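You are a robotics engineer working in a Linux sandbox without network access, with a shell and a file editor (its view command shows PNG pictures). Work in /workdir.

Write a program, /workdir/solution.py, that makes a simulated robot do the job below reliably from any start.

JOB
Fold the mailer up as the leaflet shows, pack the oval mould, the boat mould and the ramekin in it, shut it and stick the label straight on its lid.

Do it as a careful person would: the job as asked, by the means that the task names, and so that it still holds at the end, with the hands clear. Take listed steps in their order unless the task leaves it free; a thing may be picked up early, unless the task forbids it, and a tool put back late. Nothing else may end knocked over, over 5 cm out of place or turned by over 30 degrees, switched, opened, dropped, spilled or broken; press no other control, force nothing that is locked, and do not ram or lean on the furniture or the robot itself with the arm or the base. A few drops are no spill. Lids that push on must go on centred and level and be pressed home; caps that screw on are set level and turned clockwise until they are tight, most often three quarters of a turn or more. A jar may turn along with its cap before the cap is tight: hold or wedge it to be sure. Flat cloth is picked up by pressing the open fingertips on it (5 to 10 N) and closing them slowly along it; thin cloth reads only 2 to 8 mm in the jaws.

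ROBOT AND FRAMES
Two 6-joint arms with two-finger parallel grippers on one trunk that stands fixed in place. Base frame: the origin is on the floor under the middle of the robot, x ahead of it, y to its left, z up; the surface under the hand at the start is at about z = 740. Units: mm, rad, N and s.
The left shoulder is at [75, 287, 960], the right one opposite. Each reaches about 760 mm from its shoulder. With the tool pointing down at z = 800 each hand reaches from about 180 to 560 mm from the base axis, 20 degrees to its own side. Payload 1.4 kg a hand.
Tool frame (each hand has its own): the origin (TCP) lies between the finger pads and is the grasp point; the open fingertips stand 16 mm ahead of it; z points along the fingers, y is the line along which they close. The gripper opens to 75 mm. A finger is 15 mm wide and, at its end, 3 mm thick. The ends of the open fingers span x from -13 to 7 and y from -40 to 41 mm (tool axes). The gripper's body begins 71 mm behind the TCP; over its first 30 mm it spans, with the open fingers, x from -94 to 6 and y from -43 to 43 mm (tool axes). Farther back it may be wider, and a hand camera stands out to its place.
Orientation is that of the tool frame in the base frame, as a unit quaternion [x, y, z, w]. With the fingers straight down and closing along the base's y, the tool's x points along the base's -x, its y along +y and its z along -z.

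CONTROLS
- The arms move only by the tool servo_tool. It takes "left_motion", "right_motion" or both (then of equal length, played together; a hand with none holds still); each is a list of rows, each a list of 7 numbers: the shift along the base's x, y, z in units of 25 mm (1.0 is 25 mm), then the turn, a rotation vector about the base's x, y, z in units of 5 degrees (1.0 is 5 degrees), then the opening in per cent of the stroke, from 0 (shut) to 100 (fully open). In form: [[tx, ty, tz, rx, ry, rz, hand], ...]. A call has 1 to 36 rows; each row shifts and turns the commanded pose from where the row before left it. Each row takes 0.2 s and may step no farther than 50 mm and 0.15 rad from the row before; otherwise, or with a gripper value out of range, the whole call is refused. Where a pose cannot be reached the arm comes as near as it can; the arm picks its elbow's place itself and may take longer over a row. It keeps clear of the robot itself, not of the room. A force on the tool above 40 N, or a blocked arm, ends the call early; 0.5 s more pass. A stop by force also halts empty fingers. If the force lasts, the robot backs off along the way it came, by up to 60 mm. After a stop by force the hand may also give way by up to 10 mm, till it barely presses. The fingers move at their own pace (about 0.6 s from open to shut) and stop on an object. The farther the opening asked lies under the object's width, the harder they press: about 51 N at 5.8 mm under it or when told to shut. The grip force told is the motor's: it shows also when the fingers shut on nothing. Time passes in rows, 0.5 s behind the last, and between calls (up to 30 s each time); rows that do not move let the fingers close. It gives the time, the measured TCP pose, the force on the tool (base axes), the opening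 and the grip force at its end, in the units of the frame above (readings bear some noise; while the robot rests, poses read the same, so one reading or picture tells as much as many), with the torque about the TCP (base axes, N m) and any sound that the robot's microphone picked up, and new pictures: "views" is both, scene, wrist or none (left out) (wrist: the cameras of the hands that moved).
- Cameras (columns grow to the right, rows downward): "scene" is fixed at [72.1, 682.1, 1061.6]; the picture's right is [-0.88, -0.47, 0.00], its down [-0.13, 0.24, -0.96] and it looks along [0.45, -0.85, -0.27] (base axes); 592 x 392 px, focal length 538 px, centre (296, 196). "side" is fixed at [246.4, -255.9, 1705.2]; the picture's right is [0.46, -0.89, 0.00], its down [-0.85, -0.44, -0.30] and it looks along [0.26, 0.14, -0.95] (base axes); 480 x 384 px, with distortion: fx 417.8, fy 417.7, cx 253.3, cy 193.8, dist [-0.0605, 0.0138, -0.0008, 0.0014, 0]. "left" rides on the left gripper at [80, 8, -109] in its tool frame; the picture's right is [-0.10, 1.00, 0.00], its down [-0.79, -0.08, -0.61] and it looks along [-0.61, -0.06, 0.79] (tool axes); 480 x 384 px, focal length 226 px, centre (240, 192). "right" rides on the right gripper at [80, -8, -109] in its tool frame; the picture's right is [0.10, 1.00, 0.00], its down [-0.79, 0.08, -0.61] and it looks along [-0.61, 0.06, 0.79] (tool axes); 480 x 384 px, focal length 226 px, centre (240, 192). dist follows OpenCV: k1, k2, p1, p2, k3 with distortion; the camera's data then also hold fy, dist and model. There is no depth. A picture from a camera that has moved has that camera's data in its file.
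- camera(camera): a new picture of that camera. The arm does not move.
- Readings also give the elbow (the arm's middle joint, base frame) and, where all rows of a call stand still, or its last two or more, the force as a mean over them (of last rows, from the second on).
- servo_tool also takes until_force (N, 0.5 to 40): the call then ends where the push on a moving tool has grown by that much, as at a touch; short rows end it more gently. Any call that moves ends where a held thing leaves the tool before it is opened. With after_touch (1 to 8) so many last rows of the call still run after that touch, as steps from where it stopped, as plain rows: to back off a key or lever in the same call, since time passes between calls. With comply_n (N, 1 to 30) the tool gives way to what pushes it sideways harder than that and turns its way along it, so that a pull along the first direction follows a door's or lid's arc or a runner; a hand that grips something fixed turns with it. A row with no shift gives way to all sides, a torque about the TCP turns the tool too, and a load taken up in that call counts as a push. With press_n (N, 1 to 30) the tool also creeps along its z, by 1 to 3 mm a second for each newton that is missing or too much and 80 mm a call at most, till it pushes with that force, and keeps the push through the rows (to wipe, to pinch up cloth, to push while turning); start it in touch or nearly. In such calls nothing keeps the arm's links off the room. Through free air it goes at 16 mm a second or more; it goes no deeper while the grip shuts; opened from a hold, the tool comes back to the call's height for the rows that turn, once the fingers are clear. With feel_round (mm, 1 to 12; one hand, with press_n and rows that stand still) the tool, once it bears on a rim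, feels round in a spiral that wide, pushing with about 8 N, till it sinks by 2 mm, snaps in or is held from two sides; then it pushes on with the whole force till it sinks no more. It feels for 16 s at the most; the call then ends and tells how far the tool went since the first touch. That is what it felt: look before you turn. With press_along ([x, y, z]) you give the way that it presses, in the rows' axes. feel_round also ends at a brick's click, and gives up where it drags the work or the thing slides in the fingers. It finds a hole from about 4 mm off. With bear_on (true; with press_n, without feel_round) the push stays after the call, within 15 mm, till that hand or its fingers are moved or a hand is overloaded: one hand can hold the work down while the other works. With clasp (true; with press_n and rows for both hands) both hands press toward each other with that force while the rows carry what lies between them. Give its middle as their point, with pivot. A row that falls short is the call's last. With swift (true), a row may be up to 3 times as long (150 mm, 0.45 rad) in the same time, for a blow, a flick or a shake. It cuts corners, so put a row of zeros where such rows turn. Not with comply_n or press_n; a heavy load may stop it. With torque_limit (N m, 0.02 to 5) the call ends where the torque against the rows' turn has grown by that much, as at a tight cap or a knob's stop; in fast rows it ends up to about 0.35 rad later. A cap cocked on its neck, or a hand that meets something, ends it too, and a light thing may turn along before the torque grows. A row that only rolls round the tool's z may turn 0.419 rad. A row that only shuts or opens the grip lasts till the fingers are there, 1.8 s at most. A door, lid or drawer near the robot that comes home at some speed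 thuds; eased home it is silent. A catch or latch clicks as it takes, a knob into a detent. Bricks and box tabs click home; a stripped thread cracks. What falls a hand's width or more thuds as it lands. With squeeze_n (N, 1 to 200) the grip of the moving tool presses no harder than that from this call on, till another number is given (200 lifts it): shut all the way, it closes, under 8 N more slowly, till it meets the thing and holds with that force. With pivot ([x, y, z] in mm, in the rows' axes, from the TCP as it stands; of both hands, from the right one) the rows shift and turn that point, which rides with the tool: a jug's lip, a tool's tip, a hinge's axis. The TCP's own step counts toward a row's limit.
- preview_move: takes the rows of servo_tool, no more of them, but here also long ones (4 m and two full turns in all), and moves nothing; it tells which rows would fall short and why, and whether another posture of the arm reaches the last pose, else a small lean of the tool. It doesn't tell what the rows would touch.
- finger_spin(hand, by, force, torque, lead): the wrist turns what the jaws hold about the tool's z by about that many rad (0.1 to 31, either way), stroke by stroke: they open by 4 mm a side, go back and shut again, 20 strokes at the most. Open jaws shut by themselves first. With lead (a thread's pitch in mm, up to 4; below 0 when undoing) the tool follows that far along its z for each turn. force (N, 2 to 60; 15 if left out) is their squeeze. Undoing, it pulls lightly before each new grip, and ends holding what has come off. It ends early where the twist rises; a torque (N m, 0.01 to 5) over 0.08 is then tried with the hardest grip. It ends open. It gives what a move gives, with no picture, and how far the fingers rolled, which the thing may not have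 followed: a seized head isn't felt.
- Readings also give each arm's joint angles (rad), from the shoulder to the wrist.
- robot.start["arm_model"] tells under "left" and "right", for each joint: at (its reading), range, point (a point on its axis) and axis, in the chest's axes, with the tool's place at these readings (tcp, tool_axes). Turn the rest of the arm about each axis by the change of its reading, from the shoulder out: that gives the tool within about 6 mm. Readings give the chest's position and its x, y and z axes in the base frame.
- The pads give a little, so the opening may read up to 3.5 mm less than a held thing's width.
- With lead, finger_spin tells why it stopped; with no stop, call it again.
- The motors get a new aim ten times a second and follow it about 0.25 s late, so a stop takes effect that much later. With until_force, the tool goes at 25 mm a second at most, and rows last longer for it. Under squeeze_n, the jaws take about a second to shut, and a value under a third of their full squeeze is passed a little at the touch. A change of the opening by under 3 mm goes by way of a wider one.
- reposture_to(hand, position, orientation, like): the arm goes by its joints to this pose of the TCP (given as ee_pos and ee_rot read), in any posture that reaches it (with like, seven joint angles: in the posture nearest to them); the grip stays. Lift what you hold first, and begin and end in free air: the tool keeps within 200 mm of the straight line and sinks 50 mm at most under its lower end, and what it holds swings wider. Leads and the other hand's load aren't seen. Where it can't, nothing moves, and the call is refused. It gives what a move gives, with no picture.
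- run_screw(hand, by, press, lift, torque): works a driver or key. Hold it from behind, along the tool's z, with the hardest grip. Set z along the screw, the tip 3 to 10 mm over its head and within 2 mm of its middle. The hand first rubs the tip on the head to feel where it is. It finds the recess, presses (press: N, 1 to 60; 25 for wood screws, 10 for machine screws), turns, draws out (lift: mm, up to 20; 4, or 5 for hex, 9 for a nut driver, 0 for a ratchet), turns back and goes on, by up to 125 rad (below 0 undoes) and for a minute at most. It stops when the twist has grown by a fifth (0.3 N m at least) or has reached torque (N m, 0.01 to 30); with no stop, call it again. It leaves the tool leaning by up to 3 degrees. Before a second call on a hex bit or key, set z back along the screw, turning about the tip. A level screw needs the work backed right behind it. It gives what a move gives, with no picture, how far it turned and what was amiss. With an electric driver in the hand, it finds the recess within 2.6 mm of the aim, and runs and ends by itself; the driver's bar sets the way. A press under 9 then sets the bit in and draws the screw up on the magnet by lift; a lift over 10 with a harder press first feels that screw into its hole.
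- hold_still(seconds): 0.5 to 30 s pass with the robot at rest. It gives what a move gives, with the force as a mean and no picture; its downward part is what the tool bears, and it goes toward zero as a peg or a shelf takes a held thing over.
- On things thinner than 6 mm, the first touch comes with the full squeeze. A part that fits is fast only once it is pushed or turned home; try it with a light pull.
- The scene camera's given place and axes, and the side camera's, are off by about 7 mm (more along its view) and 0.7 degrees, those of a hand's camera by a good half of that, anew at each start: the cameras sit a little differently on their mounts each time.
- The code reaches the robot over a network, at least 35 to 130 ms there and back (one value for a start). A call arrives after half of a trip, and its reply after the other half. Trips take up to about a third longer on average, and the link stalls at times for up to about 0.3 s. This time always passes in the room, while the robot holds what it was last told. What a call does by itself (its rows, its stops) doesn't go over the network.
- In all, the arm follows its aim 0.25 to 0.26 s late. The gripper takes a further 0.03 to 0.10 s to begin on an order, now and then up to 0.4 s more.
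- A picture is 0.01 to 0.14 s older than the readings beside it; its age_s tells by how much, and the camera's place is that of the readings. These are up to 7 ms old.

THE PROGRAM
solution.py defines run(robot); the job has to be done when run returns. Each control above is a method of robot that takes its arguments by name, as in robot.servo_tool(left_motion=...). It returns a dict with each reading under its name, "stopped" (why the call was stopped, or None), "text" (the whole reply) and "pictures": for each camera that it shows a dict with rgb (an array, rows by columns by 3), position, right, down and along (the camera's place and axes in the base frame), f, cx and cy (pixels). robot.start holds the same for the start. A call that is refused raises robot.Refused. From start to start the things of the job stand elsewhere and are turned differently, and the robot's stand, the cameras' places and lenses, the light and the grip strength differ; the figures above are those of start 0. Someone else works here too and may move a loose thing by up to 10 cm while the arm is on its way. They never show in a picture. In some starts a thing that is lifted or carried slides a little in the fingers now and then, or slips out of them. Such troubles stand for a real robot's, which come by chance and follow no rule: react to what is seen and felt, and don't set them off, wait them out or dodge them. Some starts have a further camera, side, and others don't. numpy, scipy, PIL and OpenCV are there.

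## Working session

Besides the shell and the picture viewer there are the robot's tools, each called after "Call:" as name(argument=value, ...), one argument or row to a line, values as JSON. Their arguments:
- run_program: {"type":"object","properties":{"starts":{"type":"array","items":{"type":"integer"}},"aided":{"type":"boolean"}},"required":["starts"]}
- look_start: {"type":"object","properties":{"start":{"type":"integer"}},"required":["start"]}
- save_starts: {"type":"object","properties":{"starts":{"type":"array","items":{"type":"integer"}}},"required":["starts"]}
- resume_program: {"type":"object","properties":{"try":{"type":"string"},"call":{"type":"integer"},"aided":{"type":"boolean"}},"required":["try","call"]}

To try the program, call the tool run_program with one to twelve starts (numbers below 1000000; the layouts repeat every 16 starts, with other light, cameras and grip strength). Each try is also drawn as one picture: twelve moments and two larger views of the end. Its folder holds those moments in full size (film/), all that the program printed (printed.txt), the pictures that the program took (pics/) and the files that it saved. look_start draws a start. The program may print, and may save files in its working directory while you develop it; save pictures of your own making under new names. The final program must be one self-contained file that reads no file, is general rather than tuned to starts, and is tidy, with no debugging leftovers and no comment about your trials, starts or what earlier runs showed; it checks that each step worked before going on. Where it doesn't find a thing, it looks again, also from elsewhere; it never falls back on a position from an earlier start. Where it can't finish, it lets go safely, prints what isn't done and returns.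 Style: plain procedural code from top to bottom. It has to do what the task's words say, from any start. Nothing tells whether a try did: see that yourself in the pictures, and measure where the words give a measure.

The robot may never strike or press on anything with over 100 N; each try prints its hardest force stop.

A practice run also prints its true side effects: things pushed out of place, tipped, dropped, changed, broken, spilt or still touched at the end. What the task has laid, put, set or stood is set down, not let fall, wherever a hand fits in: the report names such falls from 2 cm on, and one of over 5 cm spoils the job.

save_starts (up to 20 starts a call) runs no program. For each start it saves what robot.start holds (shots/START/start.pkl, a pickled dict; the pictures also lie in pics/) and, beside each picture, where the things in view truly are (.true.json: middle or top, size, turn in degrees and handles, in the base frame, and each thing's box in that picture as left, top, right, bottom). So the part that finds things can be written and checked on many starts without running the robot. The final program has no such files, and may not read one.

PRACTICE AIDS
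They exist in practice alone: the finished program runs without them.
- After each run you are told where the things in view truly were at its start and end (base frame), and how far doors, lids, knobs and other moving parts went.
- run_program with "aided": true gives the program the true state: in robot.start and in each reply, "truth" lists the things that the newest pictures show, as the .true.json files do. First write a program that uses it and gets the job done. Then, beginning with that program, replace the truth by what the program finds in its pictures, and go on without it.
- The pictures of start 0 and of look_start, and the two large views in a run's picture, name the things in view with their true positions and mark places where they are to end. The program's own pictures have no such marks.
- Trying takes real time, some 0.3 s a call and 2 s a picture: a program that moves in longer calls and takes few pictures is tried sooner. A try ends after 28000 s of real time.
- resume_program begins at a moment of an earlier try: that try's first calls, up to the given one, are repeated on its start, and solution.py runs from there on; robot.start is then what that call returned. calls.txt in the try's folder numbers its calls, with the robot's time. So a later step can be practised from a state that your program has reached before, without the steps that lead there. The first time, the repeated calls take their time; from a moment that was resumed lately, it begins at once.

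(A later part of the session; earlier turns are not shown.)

```bash
cd /workdir; cat steps.py lid.py chain.py
```

```text
from seen import *
def under(c,r,t,lean,d=16):
    """tip of a pad that leans by lean and carries the edge of a panel of length r, hinged at c and raised by t"""
    if t<90-lean: return np.array([c-r*cs(t)[0],1.5+r*cs(t)[1]])+d*np.array([cs(lean)[1],-cs(lean)[0]])
    return np.array([c-(r-d)*cs(t)[0],1.5+(r-d)*cs(t)[1]])
def frontkey(t,N=0,outward=0):
    x,z=under(-51.5,57,t,18,10); c,s=cs(t)
    return key((18,20,90),[x-1.5*s,24,z-1.5*c],ramp(t,[72,80,120,150],[15,25,25,15]),(N*s-outward*c,0,N*c+outward*s))
def fold_front(robot):
    """press the front wall, which the left fingers straddle, nearly flat into the box, so that it springs back to upright; tells how far it went"""
    N=push(robot,L,[frontkey(t,1) for t in(72,72,95,115)],3,side=-1,most=4.5); angle,r,stuck=112,47,0
    for _ in range(24):
        k=frontkey(angle+8,N,np.clip(0.4*(47-r),-0.25*N,0.25*N)); play(robot,{L:path(L,[k],-1,still=2)})
        x,_,z=at_box(L,-1)-0.3*k[7:]-[-51.5,0,1.5]; before,angle,r=angle,np.degrees(np.arctan2(z,-x))%360+2,np.hypot(x,z)
        P('more',round(angle),'r',round(r),'N',round(N,1),S['r']['left_ft_force'])
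        if angle<before+3: stuck+=N>=24; N=min(N+3,24)
        if not 30<r<60: angle=0
        if not 90<angle<157 or stuck>2: break
    run_keys(robot,L,*[frontkey(t) for t in(max(angle-8,110),110,90,70)],key((18,20,90),[-80,24,80],25),key((18,25,60),[-60,110,120]),side=-1,step=15); P('off')
    return angle
def lidkey(t):
    c,s=cs(t); dn=7*s+28*max(c,0); r=np.interp(t,[30,145],[176,170])
    return key((np.interp(t,[30,90],[20,0]),np.interp(t,[30,90],[42,45]),np.interp(t,[100,145],[0,30])),[51.5+r*c+dn*s,55,1.5+r*s-dn*c])
def backkey(b,r,N=0):
    c,s=cs(b); d=ramp(r,[50,170],[3,6])
    return key((0,ramp(r,[45,170],[15,45]),ramp(r,[45,170],[45,23])),[51.5+r*c+d*s,ramp(r,[45,170],[35,55]),1.5+r*s-d*c],0,(-N*s*0.5,0,N*c))
HOLD=key((0,40,0),[-20,136,3])
def fold_back(robot):
    """swing the lid over from behind, then slide down to the back wall and press that nearly flat"""
    k=lidkey(20); out=np.r_[0,0,0,0,32,12,0,0,0,0]
    run_keys(robot,R,key((8,35,0),[30,150,90]),key((20,42,0),[170,165,130]),k+out*2,k+out,step=25); P('by',at_box(R))
    run_keys(robot,R,k+out,k,*[lidkey(t) for t in np.linspace(30,135,11)],step=20); P('lid',at_box(R))
    run_keys(robot,R,lidkey(135),backkey(135,130,1),backkey(135,80,2),backkey(135,45,3.5),step=15); P('slid',at_box(R))
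    push(robot,R,[backkey(t,45,1) for t in (135,144,152,158,163,167)],5,most=24,grow=2.5,slack=2,log='more')
    run_keys(robot,R,backkey(160,45),backkey(135,45),backkey(135,80),backkey(135,130),*[lidkey(t) for t in np.linspace(135,80,6)],step=20); P('back')
    run_keys(robot,R,lidkey(80),lidkey(80)+out*2,key((0,45,0),[100,175,120]),step=25); P('off')
GRIP=key((0,35,90),[-51.5,48,30])
def on_card(h): return 1<S['r'][h+'_width']<4.5
def grip_front(robot,h):
    for _ in range(3):
        run_keys(robot,h,mv(GRIP,-7,30,55,50),mv(GRIP,-7,0,0,50),step=15,tol=2)
        run_keys(robot,h,mv(GRIP,-7,0,0,50),mv(GRIP,0,0,0,12),GRIP,still=3); P('grip',at_box(h),S['r'][h+'_width'])
        if on_card(h): return
        ungrip(robot,h); observe(robot,h)
    raise RuntimeError('the fingers miss the front wall')
def ungrip(robot,h):
    run_keys(robot,h,GRIP,mv(GRIP,-3,0,0,30),mv(GRIP,-3,35,50,30),step=20)
def earkey(sg,e,more=0):
    if sg>0:
        p,n=spot('bearL',51.5+ramp(e,[-60,-30,45,90],[24,16,16,22]),84.8+ramp(e,[-60,-30],[33,34]),-ramp(e,[-60,0,60],[14,10,6]),back=ramp(e,[-60,0,90,120,155],[86,88,88,86,84]),bearL=e)
        att=(ramp(e,[25,55,80,115,150],[0,20,42,48,53]),ramp(e,[45,122,150],[45,18,10]),0)
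    else:
        p,n=spot('fearL',-51.5-24,84.8+36,-ramp(e,[-60,0,60],[14,9,6]),front=90,fearL=e)
        att=(ramp(e,[0,90,135],[20,12,6]),ramp(e,[0,60],[20,30]),90)
    return key(att,p,0,n*ramp(e,[-30,0,90,140],[0,0.8+more,1.2+more,2.6] if sg>0 else [0,1.3+more,2+more,1.8]))
def sweep_ear(robot,h,sg,more):
    """sweep an ear round flat against its wall; tells whether the fingertip kept to its arc"""
    k=earkey(sg,-62); end=165 if sg>0 else 155
    run_keys(robot,h,*([key((0,45,0),[60,165,90]),mv(k,10,55,50),mv(k,10)] if sg>0 else [key((15,35,60),[-30,165,100]),mv(k,z=55)]),k,step=20,tol=2.5); P('at',at_box(h))
    for a,b,n,most in((-58,90,9,15),(90,end,6,12)):
        run_keys(robot,h,*[earkey(sg,e,more) for e in np.linspace(a,b,n)],step=12); P('ear',b,earkey(sg,b)[3:6],at_box(h))
        kept=np.hypot(*(at_box(h)-earkey(sg,b)[3:6])[:2])<most
        if not kept: break
    back=[earkey(sg,e) for e in(end,115,85,72)] if kept else [np.r_[earkey(sg,b)[:3],at_box(h),0,0,0,0]]
    run_keys(robot,h,*map(free,back),mv(free(back[-1]),0,15,45),step=15); P('off',W())
    return kept
LID=key((2,40,90),[55,45,135])
def grip_lid(robot,h):
    for _ in range(3):
        run_keys(robot,h,key((5,40,60),[30,190,170],75),mv(LID,5,95,75,75),mv(LID,5,w=75),step=20,tol=3)
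        run_keys(robot,h,mv(LID,5,w=75),mv(LID,w=15),LID,LID,load(LID,(0,0,-5)),still=2); P('lid',at_box(h),S['r'][h+'_width'],W())
        if on_card(h): return
        ungrip_lid(robot,h); observe(robot,h)
    raise RuntimeError('the fingers miss the lid')
def ungrip_lid(robot,h):
    run_keys(robot,h,LID,mv(LID,w=30),mv(LID,0,95,75,30),key((5,40,60),[20,190,150],30),step=25)
def anchor(h): S[h]['held']=true_pose(h)
def carry(robot,h,B):
    go(robot,h,B@inv(S['box'])@S[h]['aim'],step=10,rstep=0.04,learn=False); S['box']=B
def rolled(h,a,F=0):
    c=np.array([0,88.2*SIDE[h],0]); Rm=rotv([-np.radians(a)*SIDE[h],0,0]); B=S['box']
    return track(h,[B@pose(Rm,c-Rm@c)@inv(B)@S[h]['held']],step=5,rstep=0.03,still=0)+[(S[h]['held'],S[h]['grip'],np.array([0,0,-F]))]*(F>0)
def sidekey(a):
    c,s=cs(a); r=104; d=np.interp(a,[15,60],[14,6])
    return key((np.interp(a,[20,70],[15,40]),np.interp(a,[45,90],[40,20]),0),[-8,88.2+r*c+d*s,1.5+r*s-d*c],0,(0,-s*0.8,c*0.8))
def overkey(b):
    c,s=cs(b); r=np.interp(b,[0,90],[46,48]); d=np.interp(b,[0,70],[6,1.5]); y=87-r*s+d*c
    return key((40,np.interp(b,[0,75],[20,0]),0),[-8,y,59.6+r*c+d*s],np.interp(b,[30,80],[0,64]),(0,-c*1.8,-s*1.8))
def tuckkey(b,wide=0):
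    c,s=cs(b); r=42; y=81.4-r*c-1.5*s
    return key((40,0,0),[np.interp(b,[0,60],[-8,0]),y,59.6-r*s+1.5*c+ramp(b,[65,90],[0,7])],np.interp(b,[0,20,60,90],[103+wide,100+wide,92,89.9])-y,(0,0,-2*c))
def roll_side(robot,h):
    o=OTHER[h]; a=(20,40,0)
    both(robot,**{h:path(h,[key(a,[0,215,130]),key(a,[0,232,85])]),o:rolled(o,17)}); P('rolled',W())
    run_keys(robot,h,key(a,[0,232,85]),key(a,[0,220,58]),key(a,[0,188,56]),sidekey(42),step=12); P('under',at_box(h))
    both(robot,**{h:path(h,[sidekey(t) for t in(42,51,60)]),o:rolled(o,0)}); P('60',at_box(h),W())
    run_keys(robot,h,*[sidekey(t) for t in np.linspace(60,90,5)]); P('side',at_box(h),W())
    run_keys(robot,h,*[overkey(t) for t in np.linspace(0,90,10)],side=-1); P('over',overkey(90)[3:6],at_box(h,-1))
    tuck(robot,h,0)
    for _ in range(2):
        if 'click' in S['heard']: break
        run_keys(robot,h,key((40,35,0),[-8,83,115],70),key((40,35,0),[-8,81,76],70),key((40,35,0),[-8,34,80],70,(0,-3.5,0)),key((40,10,0),[-8,42,54],50,(0,-2,0)),tuckkey(35),side=-1); P('again',at_box(h,-1))
        tuck(robot,h,35)
    if 'click' not in S['heard']: raise RuntimeError('the '+h+' side wall does not latch')
    run_keys(robot,h,key((30,20,0),[-20,135,110],10),step=20)
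def tuck(robot,h,first):
    S['heard']=[]; log=lambda n:P(n,at_box(h,-1),S['r'][h+'_width'],S['r'][h+'_grip_force'],S['heard'],A(h[0].upper()+'top',h[0].upper()+'inner'))
    for wide in(0,8,12):
        run_keys(robot,h,*[tuckkey(t,wide) for t in np.linspace(first,60,4)],side=-1,step=5); log('down')
        if at_box(h,-1)[2]<45: break
        run_keys(robot,h,free(mv(tuckkey(0,12),z=5)),side=-1,still=3)
    run_keys(robot,h,*[tuckkey(t) for t in np.linspace(60,90,4)],side=-1,step=5)
    log('tuck'); k=key((40,0,0),[0,84.8,25],15); w=9.7; width=S['r'][h+'_width']
    for i in range(8):
        if 'click' in S['heard']: break
        if i: run_keys(robot,h,k)
        if i or width>10.3: width=jaw(robot,h,w)[0]
        play(robot,{h:path(h,[np.r_[k[:5],21,S[h]['grip'],0,0,-6]],still=1)}); log((round(w,1),width)); jaw(robot,h,15)
        w+=0.3*(width<9.5)-0.3*(width>10.3)
    jaw(robot,h,25); run_keys(robot,h,mv(k,w=10),mv(k,z=59,w=10),step=20); log('off')
    seat(robot,h)
def seat(robot,h):
    a=(25,45,0)
    run_keys(robot,h,key((35,10,0),[0,75,90]),key(a,[3,63,75]),key(a,[3,63,54]),key(a,[3,63,54],0,(0,0,-10)),step=10,still=2); P('seat',at_box(h),S['heard'])
    run_keys(robot,h,key(a,[3,63,54]),key(a,[0,70,90]),step=20); P('off',S['heard'])
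def W(): return A('front','back','lid')
def locate(robot,h,**folded):
    """look at the box that no hand holds, and fetch it back if it has left its place"""
    short=observe(robot,h,**folded)
    if apart(S['box'],S['work'])>35: grip_front(robot,h); carry(robot,h,S['work']); ungrip(robot,h); observe(robot,h)
    return short
def swap(robot,h):
    """this hand takes the front wall over from the other"""
    o=OTHER[h]; ungrip(robot,o); run_keys(robot,o,OUT); observe(robot,h); grip_front(robot,h)
    if apart(S['box'],S['work'])>15: carry(robot,h,S['work'])
    observe(robot,o)
def fold_walls(robot):
    observe(robot,R,front=68,back=27); press(robot,R,(8,35,0),[22,50],25); astride=key((18,20,90),[-88,24,38],45)
    for _ in range(3):
        angle=fold_front(robot); observe(robot,L,front=84,fearL=-38,fearR=-38)
        if angle>150: break
        run_keys(robot,L,mv(astride,0,40,80),mv(astride,z=50),astride,side=-1,step=15)
    else: raise RuntimeError('the front wall does not stay up')
    press(robot,L,HOLD[:3],HOLD[3:5],25); run_keys(robot,R,key((8,35,0),[22,50,20]),key((8,35,0),[30,90,70]),step=25); mark('front')
    for _ in range(3):
        fold_back(robot)
        if observe(robot,R,back=87,bearL=-35,bearR=-35)<14: mark('back'); return
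    raise RuntimeError('the back wall does not stay up')
def fold_ear(robot,h,sg):
    name=('bear' if sg>0 else 'fear')+h[0].upper()
    for more in(0,1.5,3,3):
        kept=sweep_ear(robot,h,sg,more)
        if observe(robot,h,**{name:87})<20 and kept: mark(name); return
    raise RuntimeError('an ear does not stay in')
def fold_ears(robot):
    grip_front(robot,R); run_keys(robot,L,mv(HOLD,z=15),mv(HOLD,-20,20,80)); S['work'][0,3]=390; carry(robot,R,S['work']); observe(robot,L,front=89,back=90)
    grip_lid(robot,L); ungrip(robot,R); observe(robot,R); fold_ear(robot,R,1)
    ungrip_lid(robot,L); locate(robot,R); grip_lid(robot,R); observe(robot,L); fold_ear(robot,L,1)
    grip_front(robot,L); ungrip_lid(robot,R); observe(robot,R); fold_ear(robot,R,-1)
    swap(robot,R); fold_ear(robot,L,-1)
def fold_side(robot,h):
    t=h[0].upper(); anchor(OTHER[h]); roll_side(robot,h)
    if observe(robot,h,**{name+t:90 for name in('outer','top','inner','fear','bear')})>25: raise RuntimeError('the '+h+' side wall does not stay up')
    mark('side'+t)
def fold_sides(robot):
    fold_side(robot,L); swap(robot,L); fold_side(robot,R)
from steps import *
def lidpt(lam,r,d,y):
    """a point r along the lid from its crease and d in front of it, the lid being tipped forward by lam"""
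    c,s=cs(lam); return np.array([53-r*s-d*c,y,59.1+r*c-d*s])
def steady(o,down,F=np.zeros(3),p=np.zeros(3)):
    """a row that keeps a holding hand where it took hold, bearing down and taking up the other hand's force F at p"""
    T=S[o]['held']; return [(T,0,np.r_[[0,0,-down]-F,TIP,np.cross(p-at(T,TIP),-F)])]
def take_lid(robot,o):
    """the box's frame follows this hand from now on, as if the lid that it pinches stood upright"""
    p=at_box(o); S['box']=S['box']@shifted(np.eye(4),[p[0]+S['r'][o+'_width']/2-53.7,0,0])
    anchor(o); S[o].update(rel=inv(S[o]['held'])@S['box'],way=np.zeros(6),F=np.zeros(3)); play(robot,{o:steady(o,4)})
def creep(robot,h,keyat,hinge,axes,first,last,N,name):
    """bend a panel of the lid step by step with one fingertip, pushing as hard as it takes"""
    o=OTHER[h]; grid=np.linspace(first,last+30,30)
    bearing=lambda p:np.degrees(np.arctan2(-(p-hinge)[0],(p-hinge)[axes]))%360
    table=np.unwrap([bearing(keyat(t)[3:6]) for t in grid],period=360); table-=360*(table[0]>180); goal=first
    for i in range(24):
        S['box']=true_pose(o)@S[o]['rel']; p=at_box(h,-1); a=np.interp((bearing(p)+90)%360-90,table,grid)
        P('creep',round(a),'r',round(np.hypot(*(p-hinge)[[0,axes]])),'N',round(N,1),p,A(name,'lid'))
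        if a>last-5 and goal==last: return
        if i: N=np.clip(N+np.clip((goal-a-4)/8,-1,1),2.5,9)
        goal=min(a+20,last); S[h]['F']=np.zeros(3); tr=[kpose(h,load(keyat(t),keyat(t)[7:]*N),-1) for t in((a+goal)/2,goal,goal)]
        play(robot,{h:tr,o:[steady(o,4,0.8*F[:3]*[1,1,0],at(T,F[3:]))[0] for T,_,F in tr]})
    raise RuntimeError('a wing of the lid does not bend')
def wingkey(w):
    c,s=cs(w); r=ramp(w,[100,150],[36,33]); d=r*s-ramp(w,[0,45,90,135],[8,6,3,1.5])*c; y=77+r*c+ramp(w,[0,90,150],[0,4,2])*s
    gap=ramp(w,[50,85],[0,d+8]) if w<85 else d+ramp(w,[85,150,175],[8,4,-4])
    return key((0,ramp(w,[80,150],[55,74]),90),lidpt(0,47,d,y),max(gap,0),(-c,-s,0))
def bend_wing(robot,h):
    k=free(wingkey(-28)); o=OTHER[h]
    run_keys(robot,h,key((5,45,80),[30,190,150]),mv(k,0,45,25),k,side=-1,step=20,tol=3); P('at',at_box(h,-1))
    run_keys(robot,h,k,free(wingkey(5)),side=-1)
    creep(robot,h,wingkey,lidpt(0,47,0,77),1,0,145,2.5,h[0].upper()+'wing')
    play(robot,{h:path(h,[load(wingkey(w),wingkey(w)[7:]*N) for w,N in((145,3),(160,2),(175,0))],side=-1,still=2),o:steady(o,4)}); P('flat',S['r'][h+'_width'],at_box(h))
    run_keys(robot,h,*[free(wingkey(w)) for w in(175,150,120,100)],mv(free(wingkey(100)),0,60,25),side=-1,step=15); P('off',W())
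TOP=key((2,35,90),lidpt(0,84,0,42))
def grip_top(robot,h):
    for _ in range(3):
        run_keys(robot,h,key((5,40,70),[30,170,210],60),mv(TOP,0,55,80,60),mv(TOP,w=60),step=20,tol=3)
        run_keys(robot,h,mv(TOP,w=60),mv(TOP,w=15),TOP,still=3); P('top',at_box(h),S['r'][h+'_width'],W())
        if on_card(h): return
        ungrip_top(robot,h); observe(robot,h)
    raise RuntimeError('the fingers miss the lid')
def ungrip_top(robot,h):
    k=np.r_[TOP[:3],at_box(h),0,0,0,0]
    run_keys(robot,h,k,mv(k,w=30),mv(k,0,55,80,30),key((5,40,70),[20,170,210],30),step=25)
def flappt(lam,f,rho,off,y):
    c,s=cs(f); return lidpt(lam,100.9+rho*c+off*s,rho*s-off*c,y)
def twistkey(lam,f,w=0,rho=14): return key((lam+f,25,90),flappt(lam,f,rho,0,25),w)
def twist_flap(robot,h):
    log=lambda n:P(n,at_box(h),S['r'][h+'_width'],A('flap','lid','back','Lwing','Rwing'))
    run_keys(robot,h,twistkey(0,0,50,70)+np.r_[0,0,0,0,35,0,0,0,0,0],twistkey(0,0,50),step=20,tol=2)
    run_keys(robot,h,twistkey(0,0,50),twistkey(0,0,15),twistkey(0,0),still=3); log('pinch')
    for a,b in(((0,0),(-15,55)),((-15,55),(-35,114))):
        run_keys(robot,h,load(twistkey(*a),(0,0,-2)),load(twistkey(*b),(0,0,-2)),still=4); log(b)
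    run_keys(robot,h,twistkey(-35,114),twistkey(-24,88),twistkey(-8,61)); log('back')
    run_keys(robot,h,twistkey(-8,61),twistkey(-8,61,30),twistkey(-8,61,30,75)+np.r_[0,0,0,0,28,0,0,0,0,0],step=15); log('off')
def rearkey(lam,r,back,w,n=0,N=0,f=0):
    c,s=cs(lam+f); cl,sl=cs(lam)
    return key((back,45,90),lidpt(lam,r,-1.5,24)+[ramp(lam,[0,40],[4,0]),0,0],w,(-N*c-n*cl,0,-N*s-n*sl))
def roofkey(lam,f,n=0):
    r=ramp(f,[60,90,119],[85,80,72]); d=lidpt(lam,r,-1.5,0)-flappt(lam,f,36,1.5,0); N=max(f-58,0)*0.045
    return rearkey(lam,r,np.degrees(np.arctan2(d[2],d[0])),np.linalg.norm(d),(n*85-N*(36+101*cs(f)[0]))/r,N,f)
def shut(robot,h):
    log=lambda n:P(n,at_box(h,1),at_box(h,-1),S['r'][h+'_width'],A('flap','lid','back','Lwing','Rwing'),at_box(OTHER[h],-1))
    k=rearkey(-24,85,0,75); S['heard']=[]
    run_keys(robot,h,mv(k,0,35,70),mv(k,0,15,25),k,side=1,step=15,tol=2); log('at')
    run_keys(robot,h,k,rearkey(5,85,-5,75,1),side=1); log('on')
    n=push(robot,h,[rearkey(lam,85,ramp(lam,[5,42],[-5,-18]),75,1) for lam in(5,24,42,42)],1.5,side=1,most=5,slack=3,log='tip'); log(n)
    keys=[rearkey(42,85,-18,75,n),rearkey(42,85,-18,48,n),roofkey(42,60,n),roofkey(43,76,n),roofkey(45,92,n),roofkey(48,108,n),roofkey(52,119,n),roofkey(60,119,n),roofkey(67,115,n),rearkey(73,70,24,40,n*1.3),rearkey(82,69,9,54,n+2),rearkey(93,69,5,60,8)]
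    for a,b in zip(keys,keys[1:]): run_keys(robot,h,a,b,side=1,step=6); log(b[3:6])
    run_keys(robot,h,rearkey(85,69,5,60),rearkey(60,69,5,60),key((10,45,90),[-10,130,170],40),side=1,step=15); log(S['heard'])
STRIP=key((10,45,0),[0,85,61],9)
def hold_strip(robot,h):
    run_keys(robot,h,key((15,40,0),[-20,170,150],9),mv(STRIP,0,25,45),mv(STRIP,z=13),side=-1,step=20,tol=1.5)
    run_keys(robot,h,mv(STRIP,z=13),mv(STRIP,z=-1),load(mv(STRIP,z=-1),(0,-1,-10)),side=-1,step=4,still=2); P('strip',at_box(h,-1))
    run_keys(robot,h,load(mv(STRIP,z=-1),(0,-1,-10)),load(mv(STRIP,z=-1),(0,-1.5,-24)),side=-1,still=2); P('strip',at_box(h,-1),S['r'][h+'_ft_force'])
def let_strip(robot,h):
    run_keys(robot,h,load(STRIP,(0,0,-12)),STRIP,mv(STRIP,0,10,15),mv(STRIP,0,60,60),side=-1,step=20)
def fold_wing(robot,h):
    """fold a wing of the lid, which the other hand holds"""
    observe(robot,h)
    for _ in range(3):
        take_lid(robot,OTHER[h]); bend_wing(robot,h)
        if observe(robot,h,**{'wing'+h[0].upper():93})<15: mark('wing'+h[0].upper()); return
    raise RuntimeError('a wing of the lid does not stay in')
def fold_wings(robot):
    locate(robot,R); grip_top(robot,R); fold_wing(robot,L)
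    ungrip_top(robot,R); run_keys(robot,R,OUT); locate(robot,L); grip_top(robot,L); fold_wing(robot,R); ungrip_top(robot,L)
def shut_lid(robot):
    locate(robot,L); hold_strip(robot,L); observe(robot,R); mark('strip'); over=key((10,35,80),[45,150,235],50)
    for _ in range(3):
        run_keys(robot,R,OUT,over,step=25); twist_flap(robot,R); run_keys(robot,R,key((30,30,80),[-40,150,220]),step=25)
        if observe(robot,R,flap=58)<25: break
    else: raise RuntimeError('the tuck flap does not stay bent')
    mark('flap'); run_keys(robot,R,OUT,mv(over,35,w=25),step=25); shut(robot,R); let_strip(robot,L); run_keys(robot,L,OUT)
    if observe(robot,R,lid=90,flap=90,wingL=90,wingR=90,back=88)>12: raise RuntimeError('the lid is not shut')
    mark('shut')
from label import *
STEPS=[prepare,prefold,fold_walls,fold_ears,fold_sides,pack_moulds,fold_wings,shut_lid,stick_label]
def whole(robot,first=0):
    if first: fresh(robot,L); fresh(robot,R)
    for step in STEPS[first:]: step(robot); mark('_'+step.__name__)
    for h in HANDS: travel(robot,h,rest(h))
    robot.camera(camera='scene'); print('DONE')
for k,step in enumerate(STEPS): globals()['from_'+step.__name__]=lambda robot,k=k:whole(robot,k)
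def t(robot):
    S['ang']={**{n+t:90 for t in 'LR' for n in('outer','top','inner','fear','bear')},'front':89,'back':90}; whole(robot,5)
```

```bash
cd /workdir; cat seen.py begin.py pre.py label.py
```

```text
from ops import *
from room import *
import pickle
VIEW=key((18,18,45),[-50,100,130])
OUT=key((10,40,45),[-20,190,130])
def brownness(rgb):
    a=balanced(rgb); return np.minimum(a[...,0]-a[...,2],4*(a[...,0]-a[...,1]))
def fit_box(v,B,ang):
    """the box's pose that matches its outline in a picture: the share of the outline that does, the pose, the folds and the camera in the box's frame"""
    names=NAMES[1:]; start=np.array([ang.get(n,0.) for n in names]); x=np.zeros(9+len(names))
    spread=np.r_[8,8,4,[0.3]*3,[1.5]*3,[7 if ang.get(n) else 3 for n in names]]; moved=lambda x:B@pose(rotv([0,0,np.radians(x[2])]),[x[0],x[1],0])
    model=lambda x:(frames(dict(zip(names,start+x[9:]))),inv(moved(x))@nudge(v['C'],x[3:9]))
    for reach in(18,14,10,7,5,3,2,2):
        m=match_edges(v,*model(x),reach); w=2/reach/np.sqrt(1+(edge_gaps(*model(x),m)/(reach/3))**2)
        x=solve(lambda x:np.r_[edge_gaps(*model(x),m)*w,x/spread],x,1,0.01)
    return (np.abs(edge_gaps(*model(x),m))<1).sum()/max(m[4],60),moved(x),dict(zip(names,start+x[9:])),model(x)[1]
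def search_box(v,B,ang):
    """poses far and wide round B at which the box would cover the card in the picture"""
    F=frames(ang)[SAMP[::5,0].astype(int)]; P=np.einsum('ijk,ik->ij',F[:,:3,:2],SAMP[::5,1:3]-4*SAMP[::5,3:5])+F[:,:3,3]
    card=np.where(v['mask']>0,0.6,colours(v['rgb'])[0]); g=np.stack(np.meshgrid(*[np.arange(-120,121,10.)]*2,[0]),-1).reshape(-1,1,3); found=[]
    for a in range(-30,31,10):
        u=proj(v['C'],at(B@turned(a),P)+g); score=map_coordinates(card,[u[...,1],u[...,0]],order=0,cval=0.6).mean(1)
        found.append((score.max(),shifted(B@turned(a),g[score.argmax(),0])))
    return [B for _,B in sorted(found,key=lambda f:-f[0])[:3]]
def sight_box(v):
    """the best fit of the box in a picture, first where it was last and then round about"""
    v['f']=brownness(v['rgb']); fit=fit_box(v,S['box'],S['ang'])
    if fit[0]>0.5: return fit
    other=max((fit_box(v,B,S['ang']) for B in search_box(v,S['box'],S['ang'])),key=lambda f:f[0])
    return other if other[0]>fit[0]+0.1 else fit
def silhouette(C,ang):
    mask=np.zeros((384,480),np.uint8)
    draw_hulls(mask,C,[at(T,np.c_[poly,np.full(len(poly),THICK/2)]) for T,poly in zip(frames(ang),POLY)]); return mask
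def fold_seen(v,fit,name):
    """a panel's angle: as fitted, unless card shows where it would stand at a smaller one"""
    _,_,ang,C=fit; votes=np.where(colours(v['rgb'])[0],1,-2)*(cv2.dilate(silhouette(C,ang),np.ones((7,7)))|v['mask']==0)
    return max([(100,ang[name])]+[((votes*silhouette(C,{**ang,name:a})).sum(),a) for a in np.arange(-60,ang[name],5.)])[1]
def apart(A_,B):
    """how far two poses of the box differ at its sides"""
    return np.linalg.norm(at(A_,[[0,100,0],[0,-100,0]])-at(B,[[0,100,0],[0,-100,0]]),axis=1).max()
def observe(robot,h,slack=0,**folded):
    """look at the box with a free hand and note its pose, if that differs by more than slack; tells how far the named panels fall short of their angles"""
    S['ang'].update(folded); run_keys(robot,h,OUT,step=25,still=0); before=S['box']
    for k in(VIEW,mv(VIEW,0,30,70),mv(VIEW,-20,80,110)):
        run_keys(robot,h,k); v=look(robot,h); fit=sight_box(v)
        if fit[0]>0.35: break
    audit(robot,v,fit,folded)
    if fit[0]<=0.35: raise RuntimeError('the mailer is not to be seen')
    far=apart(fit[1],before); S['view']=v
    if far>30: go(robot,h,raised(S[h]['aim'],120))
    if far>slack: S['box']=fit[1]
    run_keys(robot,h,*[mv(OUT,z=120)]*int(far>30),OUT,step=25,still=0)
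    return max([a-fold_seen(v,fit,name) for name,a in folded.items()],default=0)
def audit(robot,v,fit,folded):
    share,B,ang,_=fit; d=inv(S['box'])@B; out=dict(v=v,B0=S['box'],a0=dict(S['ang']),folded=folded); text=''
    if dev.R[0].known and 'G' in S:
        Bt=S['G']@true_box(); e=inv(Bt)@B; out.update(B=Bt,ang=angles()); text=f"err {e[:2,3]} {heading(e):.1f} "
    print('obs',v['h'],round(share,2),'moved',d[:2,3],round(heading(d),1),text,*[f'{n}={fold_seen(v,fit,n):.0f}' for n in folded],*[f'{n}~{a:.0f}' for n,a in ang.items() if abs(a-S['ang'].get(n,0))>9])
    pickle.dump(out,open(f'obs{dev.R[0].n:03d}.pkl','wb'))
from pack import *
from seen import *
def survey(robot):
    """find the table, the label and the moulds in the pictures taken so far"""
    V=S['views']; S['table']=find_table(V); S['bare']=bare_map(V,S['box']); S['moulds']={}; S['ang']={}
    S['label']=next(l for l in map(find_label,V[::-1]) if l is not None)
    for name in list(MOULDS)[::-1]: S['moulds'][name]=max((find_mould(v,name) for v in V),key=lambda f:f[0])[1]
    choose_places()
def choose_places():
    """where the blank is first bent and where it is folded: clear of the neighbour, the feeder and the leaflet"""
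    y=max(np.clip(at(S['table'],[100,495,0])[1],-45,0),S['label'][1,3]+325); edge=at(S['table'],[0,-S['table'][1,3],0])[0]
    S['first']=planar(min(edge+122,390),max(y,-15),0); S['work']=planar(min(edge+155,390),y,0); print('table',S['table'][:2,3],'first',S['first'][:2,3])
def blend(A_,B,t): return planar(*(A_[:2,3]*(1-t)+B[:2,3]*t),heading(A_)*(1-t)+heading(B)*t)
def clear_way(robot):
    """put aside the moulds that lie on the blank or in its way"""
    poses=[blend(a,b,t) for a,b in((S['box'],S['first']),(S['first'],planar(395,S['work'][1,3],0))) for t in np.linspace(0,1,7)]
    for name in list(MOULDS)[::-1]:
        h=SEATS[name][0]
        for _ in range(4):
            if swept(at(S['moulds'][name],mould_points(name)),poses).min()>(1 if _ else 10): break
            spy(robot,h,name); park(robot,h,name,poses)
    S['wanted']=None
def see_blank(robot,h):
    B=S['box']; az=np.degrees(np.arctan2(B[1,3]-300*SIDE[h],B[0,3]-60))
    for tilt,dist in((20,260),(10,330)):
        travel(robot,h,gaze(h,az,tilt,0,at(B,[20,30*SIDE[h],0]),dist),0); v=look(robot,h)
        if measure_blank(v,B): S['box']=flatten(v['C']@inv(v['seen'])); return
    raise RuntimeError('the blank is not in sight')
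def drag_hold(h,poses):
    """the hand's lean and a spot on the blank at which it has room in all these poses of the blank"""
    holds=[(att,[x,y*SIDE[h],THICK]) for x,y in((0,115),(32,115),(150,100)) for att in((5,22,45),(-5,22,80))]
    return max(holds,key=lambda hold:min(20,margin(h,[lean(h,*hold[0],at(B,hold[1])+[0,0,z]) for B in poses for z in(0,60)],0)))
def drag(robot,goal,F=7):
    """slide the flat blank under the fingertips of both hands"""
    start=S['box']; holds={h:drag_hold(h,[start,goal]) for h in HANDS}; spots={h:holds[h][1] for h in HANDS}
    T=lambda h,B,z=0:lean(h,*holds[h][0],at(B,spots[h])+[0,0,z])
    for h in HANDS: travel(robot,h,T(h,start,60),0)
    play(robot,{h:track(h,[T(h,start,10)]) for h in HANDS}); settle(robot,HANDS,2)
    play(robot,{h:track(h,[T(h,start)],step=5,still=0)+[(T(h,start),0,np.array([0,0,-F]))]*2 for h in HANDS})
    way={h:at(goal,spots[h])-at(start,spots[h]) for h in HANDS}; pull={h:way[h]/(np.linalg.norm(way[h])+3)*0.45*F for h in HANDS}
    steps=np.linspace(0,1,int(max(map(np.linalg.norm,way.values()))/10)+2)[1:]
    for _ in range(4):
        play(robot,{h:[(T(h,blend(start,goal,t)),0,pull[h]-[0,0,F]) for t in[*steps,1]] for h in HANDS}); steps=[1]; lag={h:-miss(h)*[1,1,0] for h in HANDS}; print('drag',*lag.values(),*pull.values())
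        if max(map(np.linalg.norm,lag.values()))<2.5: break
        for h in HANDS: pull[h]=pull[h]+np.clip(0.7*lag[h]/yielding(h,tip(h),lag[h]/np.linalg.norm(lag[h])),-3,3)
    play(robot,{h:track(h,[T(h,goal),T(h,goal,60)],step=15) for h in HANDS}); S['box']=goal
def straighten(robot):
    for _ in range(4):
        see_blank(robot,L); d=inv(S['first'])@S['box']; print('blank',d[:2,3],round(heading(d),1))
        if abs(d[0,3])<7 and abs(d[1,3])<12 and abs(heading(d))<4: return
        travel(robot,L,rest(L)); drag(robot,blend(S['box'],S['first'],1.15)); travel(robot,R,rest(R))
def gauge():
    if dev.R[0].known: S['G']=S['box']@inv(true_box())
def prepare(robot):
    calibrate(robot); survey(robot); gauge(); mark('cal')
    for h in HANDS: travel(robot,h,rest(h))
    clear_way(robot); mark('clear')
from begin import *
def rubkey(t,N,steep):
    """the fingertip that lifts the blank's front edge by friction, raised by t about the back crease"""
    c,s=cs(t); return key((steep,12,90),[51.5-160*c,24,160*s-0.5],75,(N*c+1.2*s,0,1.2*c-N*s))
def liftkey(t):
    """the same fingertip once the edge rests on its pad"""
    x,z=under(51.5,160,t,18,ramp(t,[35,60],[16,24])); c,s=cs(t); N=ramp(t,[35,50],[3.5,1.2])
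    return key((18,20,90),[x,24,z],ramp(t,[40,60],[75,30]),(N*c,0,0.3*N*s))
def heldkey(t,w):
    c,s=cs(t); return key((18,20,90),[39.8-103*c,24,33+103*s],w)
PIN=key((-17,50,60),[92,-24,3])
def touch_edge(robot,k,N):
    """set the fingertip on the table before the front edge and slide it up against the edge"""
    run_keys(robot,L,mv(k,-7,0,25),mv(k,-7,0,8),side=-1,step=10,tol=1.5)
    run_keys(robot,L,mv(k,-7,0,8),load(mv(k,-7),(0,0,-4)),side=-1,step=4)
    run_keys(robot,L,load(mv(k,-7),(0,0,-4)),load(k,(N+1,0,-3)),side=-1,step=2,still=2)
def lift_base(robot,N):
    """raise the blank's front half about the back crease; tells whether the fingers then hold the front wall"""
    steep=np.clip((S['box'][0,3]-318)/1.8,4,18); k=free(rubkey(0,0,steep)); log=lambda n:P(n,at_box(L,-1),W())
    travel(robot,L,kpose(L,mv(k,-3,0,70),-1)[0],75); travel(robot,R,kpose(R,mv(PIN,z=55))[0],0); press(robot,R,PIN[:3],PIN[3:5],21)
    touch_edge(robot,k,N); run_keys(robot,L,*[rubkey(t,N,steep) for t in(0,2,4,8,16,25)],side=-1,step=6); log('up')
    run_keys(robot,L,*[rubkey(t,n,steep) for t,n in((25,N),(16,N),(9,N-1))],mv(k,-7,0,22),side=-1,step=6)
    touch_edge(robot,k,N-1); log('touch'); run_keys(robot,L,*[rubkey(t,N,steep) for t in(0,2,4,8,14,20)],liftkey(35),side=-1,step=6); log('on')
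    run_keys(robot,L,*[liftkey(t) for t in np.linspace(35,62,6)],heldkey(66,25),heldkey(66,10),heldkey(66,0),side=-1,step=10,still=3); P('pinch',at_box(L,-1),S['r']['left_width'],W())
    run_keys(robot,R,mv(PIN,z=12),key((0,42,70),[105,90,70]),key((5,40,90),[60,150,130]),step=20)
    return on_card(L)
def prefold(robot):
    """bend the front wall up by lifting the base with it and laying the base down again"""
    for N in(5,6.5,4,6):
        straighten(robot); mark('straight')
        if lift_base(robot,N): break
        travel(robot,R,rest(R))
    else: raise RuntimeError('the front edge cannot be lifted')
    run_keys(robot,L,*[heldkey(t,0) for t in np.linspace(66,0,8)],side=-1,step=12); P('down',at_box(L,-1),W())
    S['box']=shifted(S['box'],bv([7,0,0])); carry(robot,L,S['work']); mark('pre')
from pre import *
def pinch_pose(B,x,z,y=0):
    """the tool's pose for a flat pinch at the near end of a label that lies along B's x"""
    Rm=rotv([0,np.radians(36),0])@tool(-30,90,-90,[0,0,0])[:3,:3]; return B@pose(Rm,np.array([x,y,z])-Rm@TIP)
HELD=inv(pinch_pose(np.eye(4),0,0))@pose(rotv([0,np.radians(36),0]),[0,0,0])@pose(np.eye(3),[29,0,0])
def tell(name):
    if not dev.R[0].known: return
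    a=thing('label'); b=true_box(); print(name,at(inv(b),a['centre']),'yaw',round(a['yaw']+90-heading(b)),a['tilt'],a['foot_top_z'],'tip',where(R),where(L),b[:2,3])
def keep(v,name,B):
    im=v['rgb'].copy()
    for u in proj(v['C'],at(B,np.c_[label_outline()[0],np.zeros(48)])): cv2.circle(im,tuple(np.int32(u+0.5)),0,(255,0,0),-1)
    cv2.imwrite(name+'.png',im[...,::-1]); pickle.dump((v,B),open(name+'.pkl','wb'))
def seek_label(robot):
    last=S['label'][:3,3]; az=np.degrees(np.arctan2(last[1]+300,last[0]-60))
    for tilt,dist in((15,230),(5,300)):
        travel(robot,R,gaze(R,az,tilt,0,last,dist),75); B=find_label(look(robot,R))
        if B is not None: S['label']=B; return
    raise RuntimeError('the label is not to be seen')
def take_label(robot):
    """pinch the end of the label that stands out of the feeder and peel the label off"""
    for _ in range(3):
        seek_label(robot); B=S['label']; travel(robot,R,pinch_pose(B,-75,70,10),24); go(robot,R,pinch_pose(B,-62,18,8),step=15)
        B=fit_label(look(robot,R),B,(9,5,4,2,2))
        if B is None: go(robot,R,pinch_pose(S['label'],-75,70,10)); print('no refit'); continue
        print('refit',(inv(S['label'])@B)[:3,3],heading(inv(S['label'])@B))
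        go(robot,R,pinch_pose(B,-44,5),step=10,tol=1.5); go(robot,R,pinch_pose(B,-29,4),step=5,tol=1); jaw(robot,R,0)
        go(robot,R,pinch_pose(B,-27,20),pinch_pose(B,-28,45),pinch_pose(B,-40,80),step=6); go(robot,R,pinch_pose(B,-85,80),step=15); tell('taken')
        if fit_label(look(robot,R),B) is None: return
        jaw(robot,R,24)
    raise RuntimeError('the label does not come off the feeder')
ABOVE=key((-4,20,90),[40,40,170])
def lay_label(robot):
    """touch the label's far end to the lid, roll the rest down, and draw the fingers out while the other hand pins it"""
    spot=lambda:S['box']@shifted(np.eye(4),[0,-20,61]); arc=lambda a:pinch_pose(spot(),28-57*cs(a)[0],57*cs(a)[1]+6); a=(-4,28,90); aside=key(a,[40,130,140])
    observe(robot,L,slack=9); run_keys(robot,L,OUT,aside); travel(robot,R,raised(arc(38),45)); go(robot,R,raised(arc(38),14),step=12,tol=1); tell('over')
    run_keys(robot,L,aside,ABOVE,step=25); v=look(robot,L); share,B,_,_=sight_box(v); due=(B@inv(S['box']) if share>0.35 else np.eye(4))@true_pose(R)@HELD; keep(v,'held',due)
    seen=fit_label(v,due,(14,9,5,3,2),0.3); trim=np.eye(4)
    if seen is not None: d=inv(due)@seen; trim=HELD@inv(shifted(turned(heading(d)),[d[0,3],d[1,3],0]))@inv(HELD); print('trim',share,d[:3,3],heading(d))
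    go(robot,R,raised(arc(38),10)@trim,step=5,tol=1); go(robot,R,*[arc(t)@trim for t in(38,28,16,4)],step=4); tell('laid')
    press(robot,L,a,[26,-20],14,z=60); jaw(robot,R,8); T=S[R]['aim']
    go(robot,R,shifted(T,bv([-24,0,0])),step=2); tell('out'); run_keys(robot,L,key(a,[26,-20,60]),key(a,[28,-20,85]),ABOVE,aside,step=20)
    go(robot,R,shifted(T,bv([-35,-30,45])),step=15); travel(robot,R,rest(R)); run_keys(robot,L,aside,ABOVE,key(a,[15,-20,85]),step=25)
    for x in(9,-9,-28):
        run_keys(robot,L,key(a,[at_box(L)[0],-20,72]),key(a,[x,-20,72]),key(a,[x,-20,60]),key(a,[x,-20,60],0,(0,0,-9)),step=6,still=2)
    run_keys(robot,L,key(a,[-28,-20,75]),ABOVE,step=20); v=look(robot,L); share,B,_,_=sight_box(v); due=B@inv(S['box'])@spot(); keep(v,'stuck',due); seen=fit_label(v,due,(14,9,5,3,2)); tell('end')
    run_keys(robot,L,ABOVE,aside,step=25)
    if seen is None: raise RuntimeError('the label is not seen on the lid')
    print('label',(inv(due)@seen)[:3,3],heading(inv(due)@seen))
def stick_label(robot):
    take_label(robot); mark('label'); lay_label(robot)
```

```bash
cd /workdir; ls runs | tail -12; ls runs/098_start18; ls runs/098_start18/film; cat dev.py | head -80
```

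```text
097_start11
097_start12
097_start15
097_start9
098_start17
098_start18
098_start20
098_start22
098_start23
098_start25
098_start26
098_start31
calls.txt
film
film.png
log.pkl
mark__fold_ears.pkl
mark__fold_sides.pkl
mark__fold_walls.pkl
mark__fold_wings.pkl
mark__pack_moulds.pkl
mark__prefold.pkl
mark__prepare.pkl
mark_back.pkl
mark_bearL.pkl
mark_bearR.pkl
mark_boat.pkl
mark_cal.pkl
mark_clear.pkl
mark_end.pkl
mark_fearL.pkl
mark_fearR.pkl
mark_flap.pkl
mark_front.pkl
mark_oval.pkl
mark_pre.pkl
mark_ramekin.pkl
mark_sideL.pkl
mark_sideR.pkl
mark_straight.pkl
mark_strip.pkl
mark_wingL.pkl
mark_wingR.pkl
obs098.pkl
obs121.pkl
obs145.pkl
obs155.pkl
obs163.pkl
obs175.pkl
obs181.pkl
obs188.pkl
obs199.pkl
obs208.pkl
obs219.pkl
obs226.pkl
obs236.pkl
obs246.pkl
obs274.pkl
obs281.pkl
obs289.pkl
obs330.pkl
obs338.pkl
obs361.pkl
obs376.pkl
obs381.pkl
obs429.pkl
obs443.pkl
obs463.pkl
obs481.pkl
obs486.pkl
obs495.pkl
obs513.pkl
obs520.pkl
obs527.pkl
obs544.pkl
obs550.pkl
obs559.pkl
obs574.pkl
obs601.pkl
out.txt
pics
printed.txt
solution.py
00_0s.png
01_39s.png
02_81s.png
03_132s.png
04_188s.png
05_261s.png
06_363s.png
07_501s.png
08_654s.png
09_807s.png
10_946s.png
11_1086s.png
import sys,pickle,os,builtins,time,traceback
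import numpy as np, devlog, core
np.set_printoptions(precision=1,suppress=True,linewidth=200)
R=[None]; SEEN={}
def short(n): return n[7:].replace('left ','L').replace('right ','R').replace('front ear','fear').replace('back ear','bear').replace(' wall','').replace('wall ','').replace('lid wing','wing').replace('tuck ','')
def truth():
    t=R[0].last.get('truth') or []
    return ' '.join(f"{short(a['name'])}={a['now']:.0f}" for a in sorted(t,key=lambda a:short(a['name'])) if 'now' in a and abs(SEEN.get(a['name'],0)-a['now'])>1.5 and not SEEN.update({a['name']:a['now']}))+' '+' '.join(f"@{a['centre']} {a['yaw']+90:.0f} t{a['tilt']}" for a in t if a['name']=='mailer')
def P(*a): print(*a,truth())
def mark(name):
    pickle.dump((R[0].n,core.S),open(f'mark_{name}.pkl','wb')); print('MARK',name)
def launch(robot,fn,resume=None):
    robot=devlog.Proxy(robot); R[0]=robot; f=open('out.txt','w'); t0=time.time()
    builtins.print=lambda *a,**k:(f.write(' '.join(map(str,(robot.n,)+a))+'\n'),f.flush())
    for m in list(sys.modules.values()):
        if getattr(m,'__file__','') and str(m.__file__).startswith('/workdir/') and hasattr(m,'mark'): m.mark=mark; m.note=P
    watch()
    if resume:
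        robot.n,s=pickle.load(open(resume,'rb')); core.S.update(s)
    else: core.begin(robot.start)
    try: fn(robot)
    except Exception: print(traceback.format_exc())
    mark('end'); print('END real',round(time.time()-t0),'cpu',round(time.process_time()),'sim',robot.last.get('time_s'))
def watch():
    import room
    play=core.play
    def watched(robot,tracks,*a,**k):
        if 'table' in core.S:
            for h,t in tracks.items():
                q=core.joints(h); least={}
                for T,w,F in t[::2]+t[-1:]:
                    q=core.ik(h,T,q)[0]
                    for n,g in room.room_gap(h,q,w,6,True).items(): least[n]=min(least.get(n,99),g)
                near={n:g for n,g in least.items() if g<6 and n not in('box','lid','table')}
                if near: print('NEAR',h,near)
        return play(robot,tracks,*a,**k)
    for m in list(sys.modules.values()):
        if str(getattr(m,'__file__','')).startswith('/workdir/') and getattr(m,'play',None) is play: m.play=watched
```

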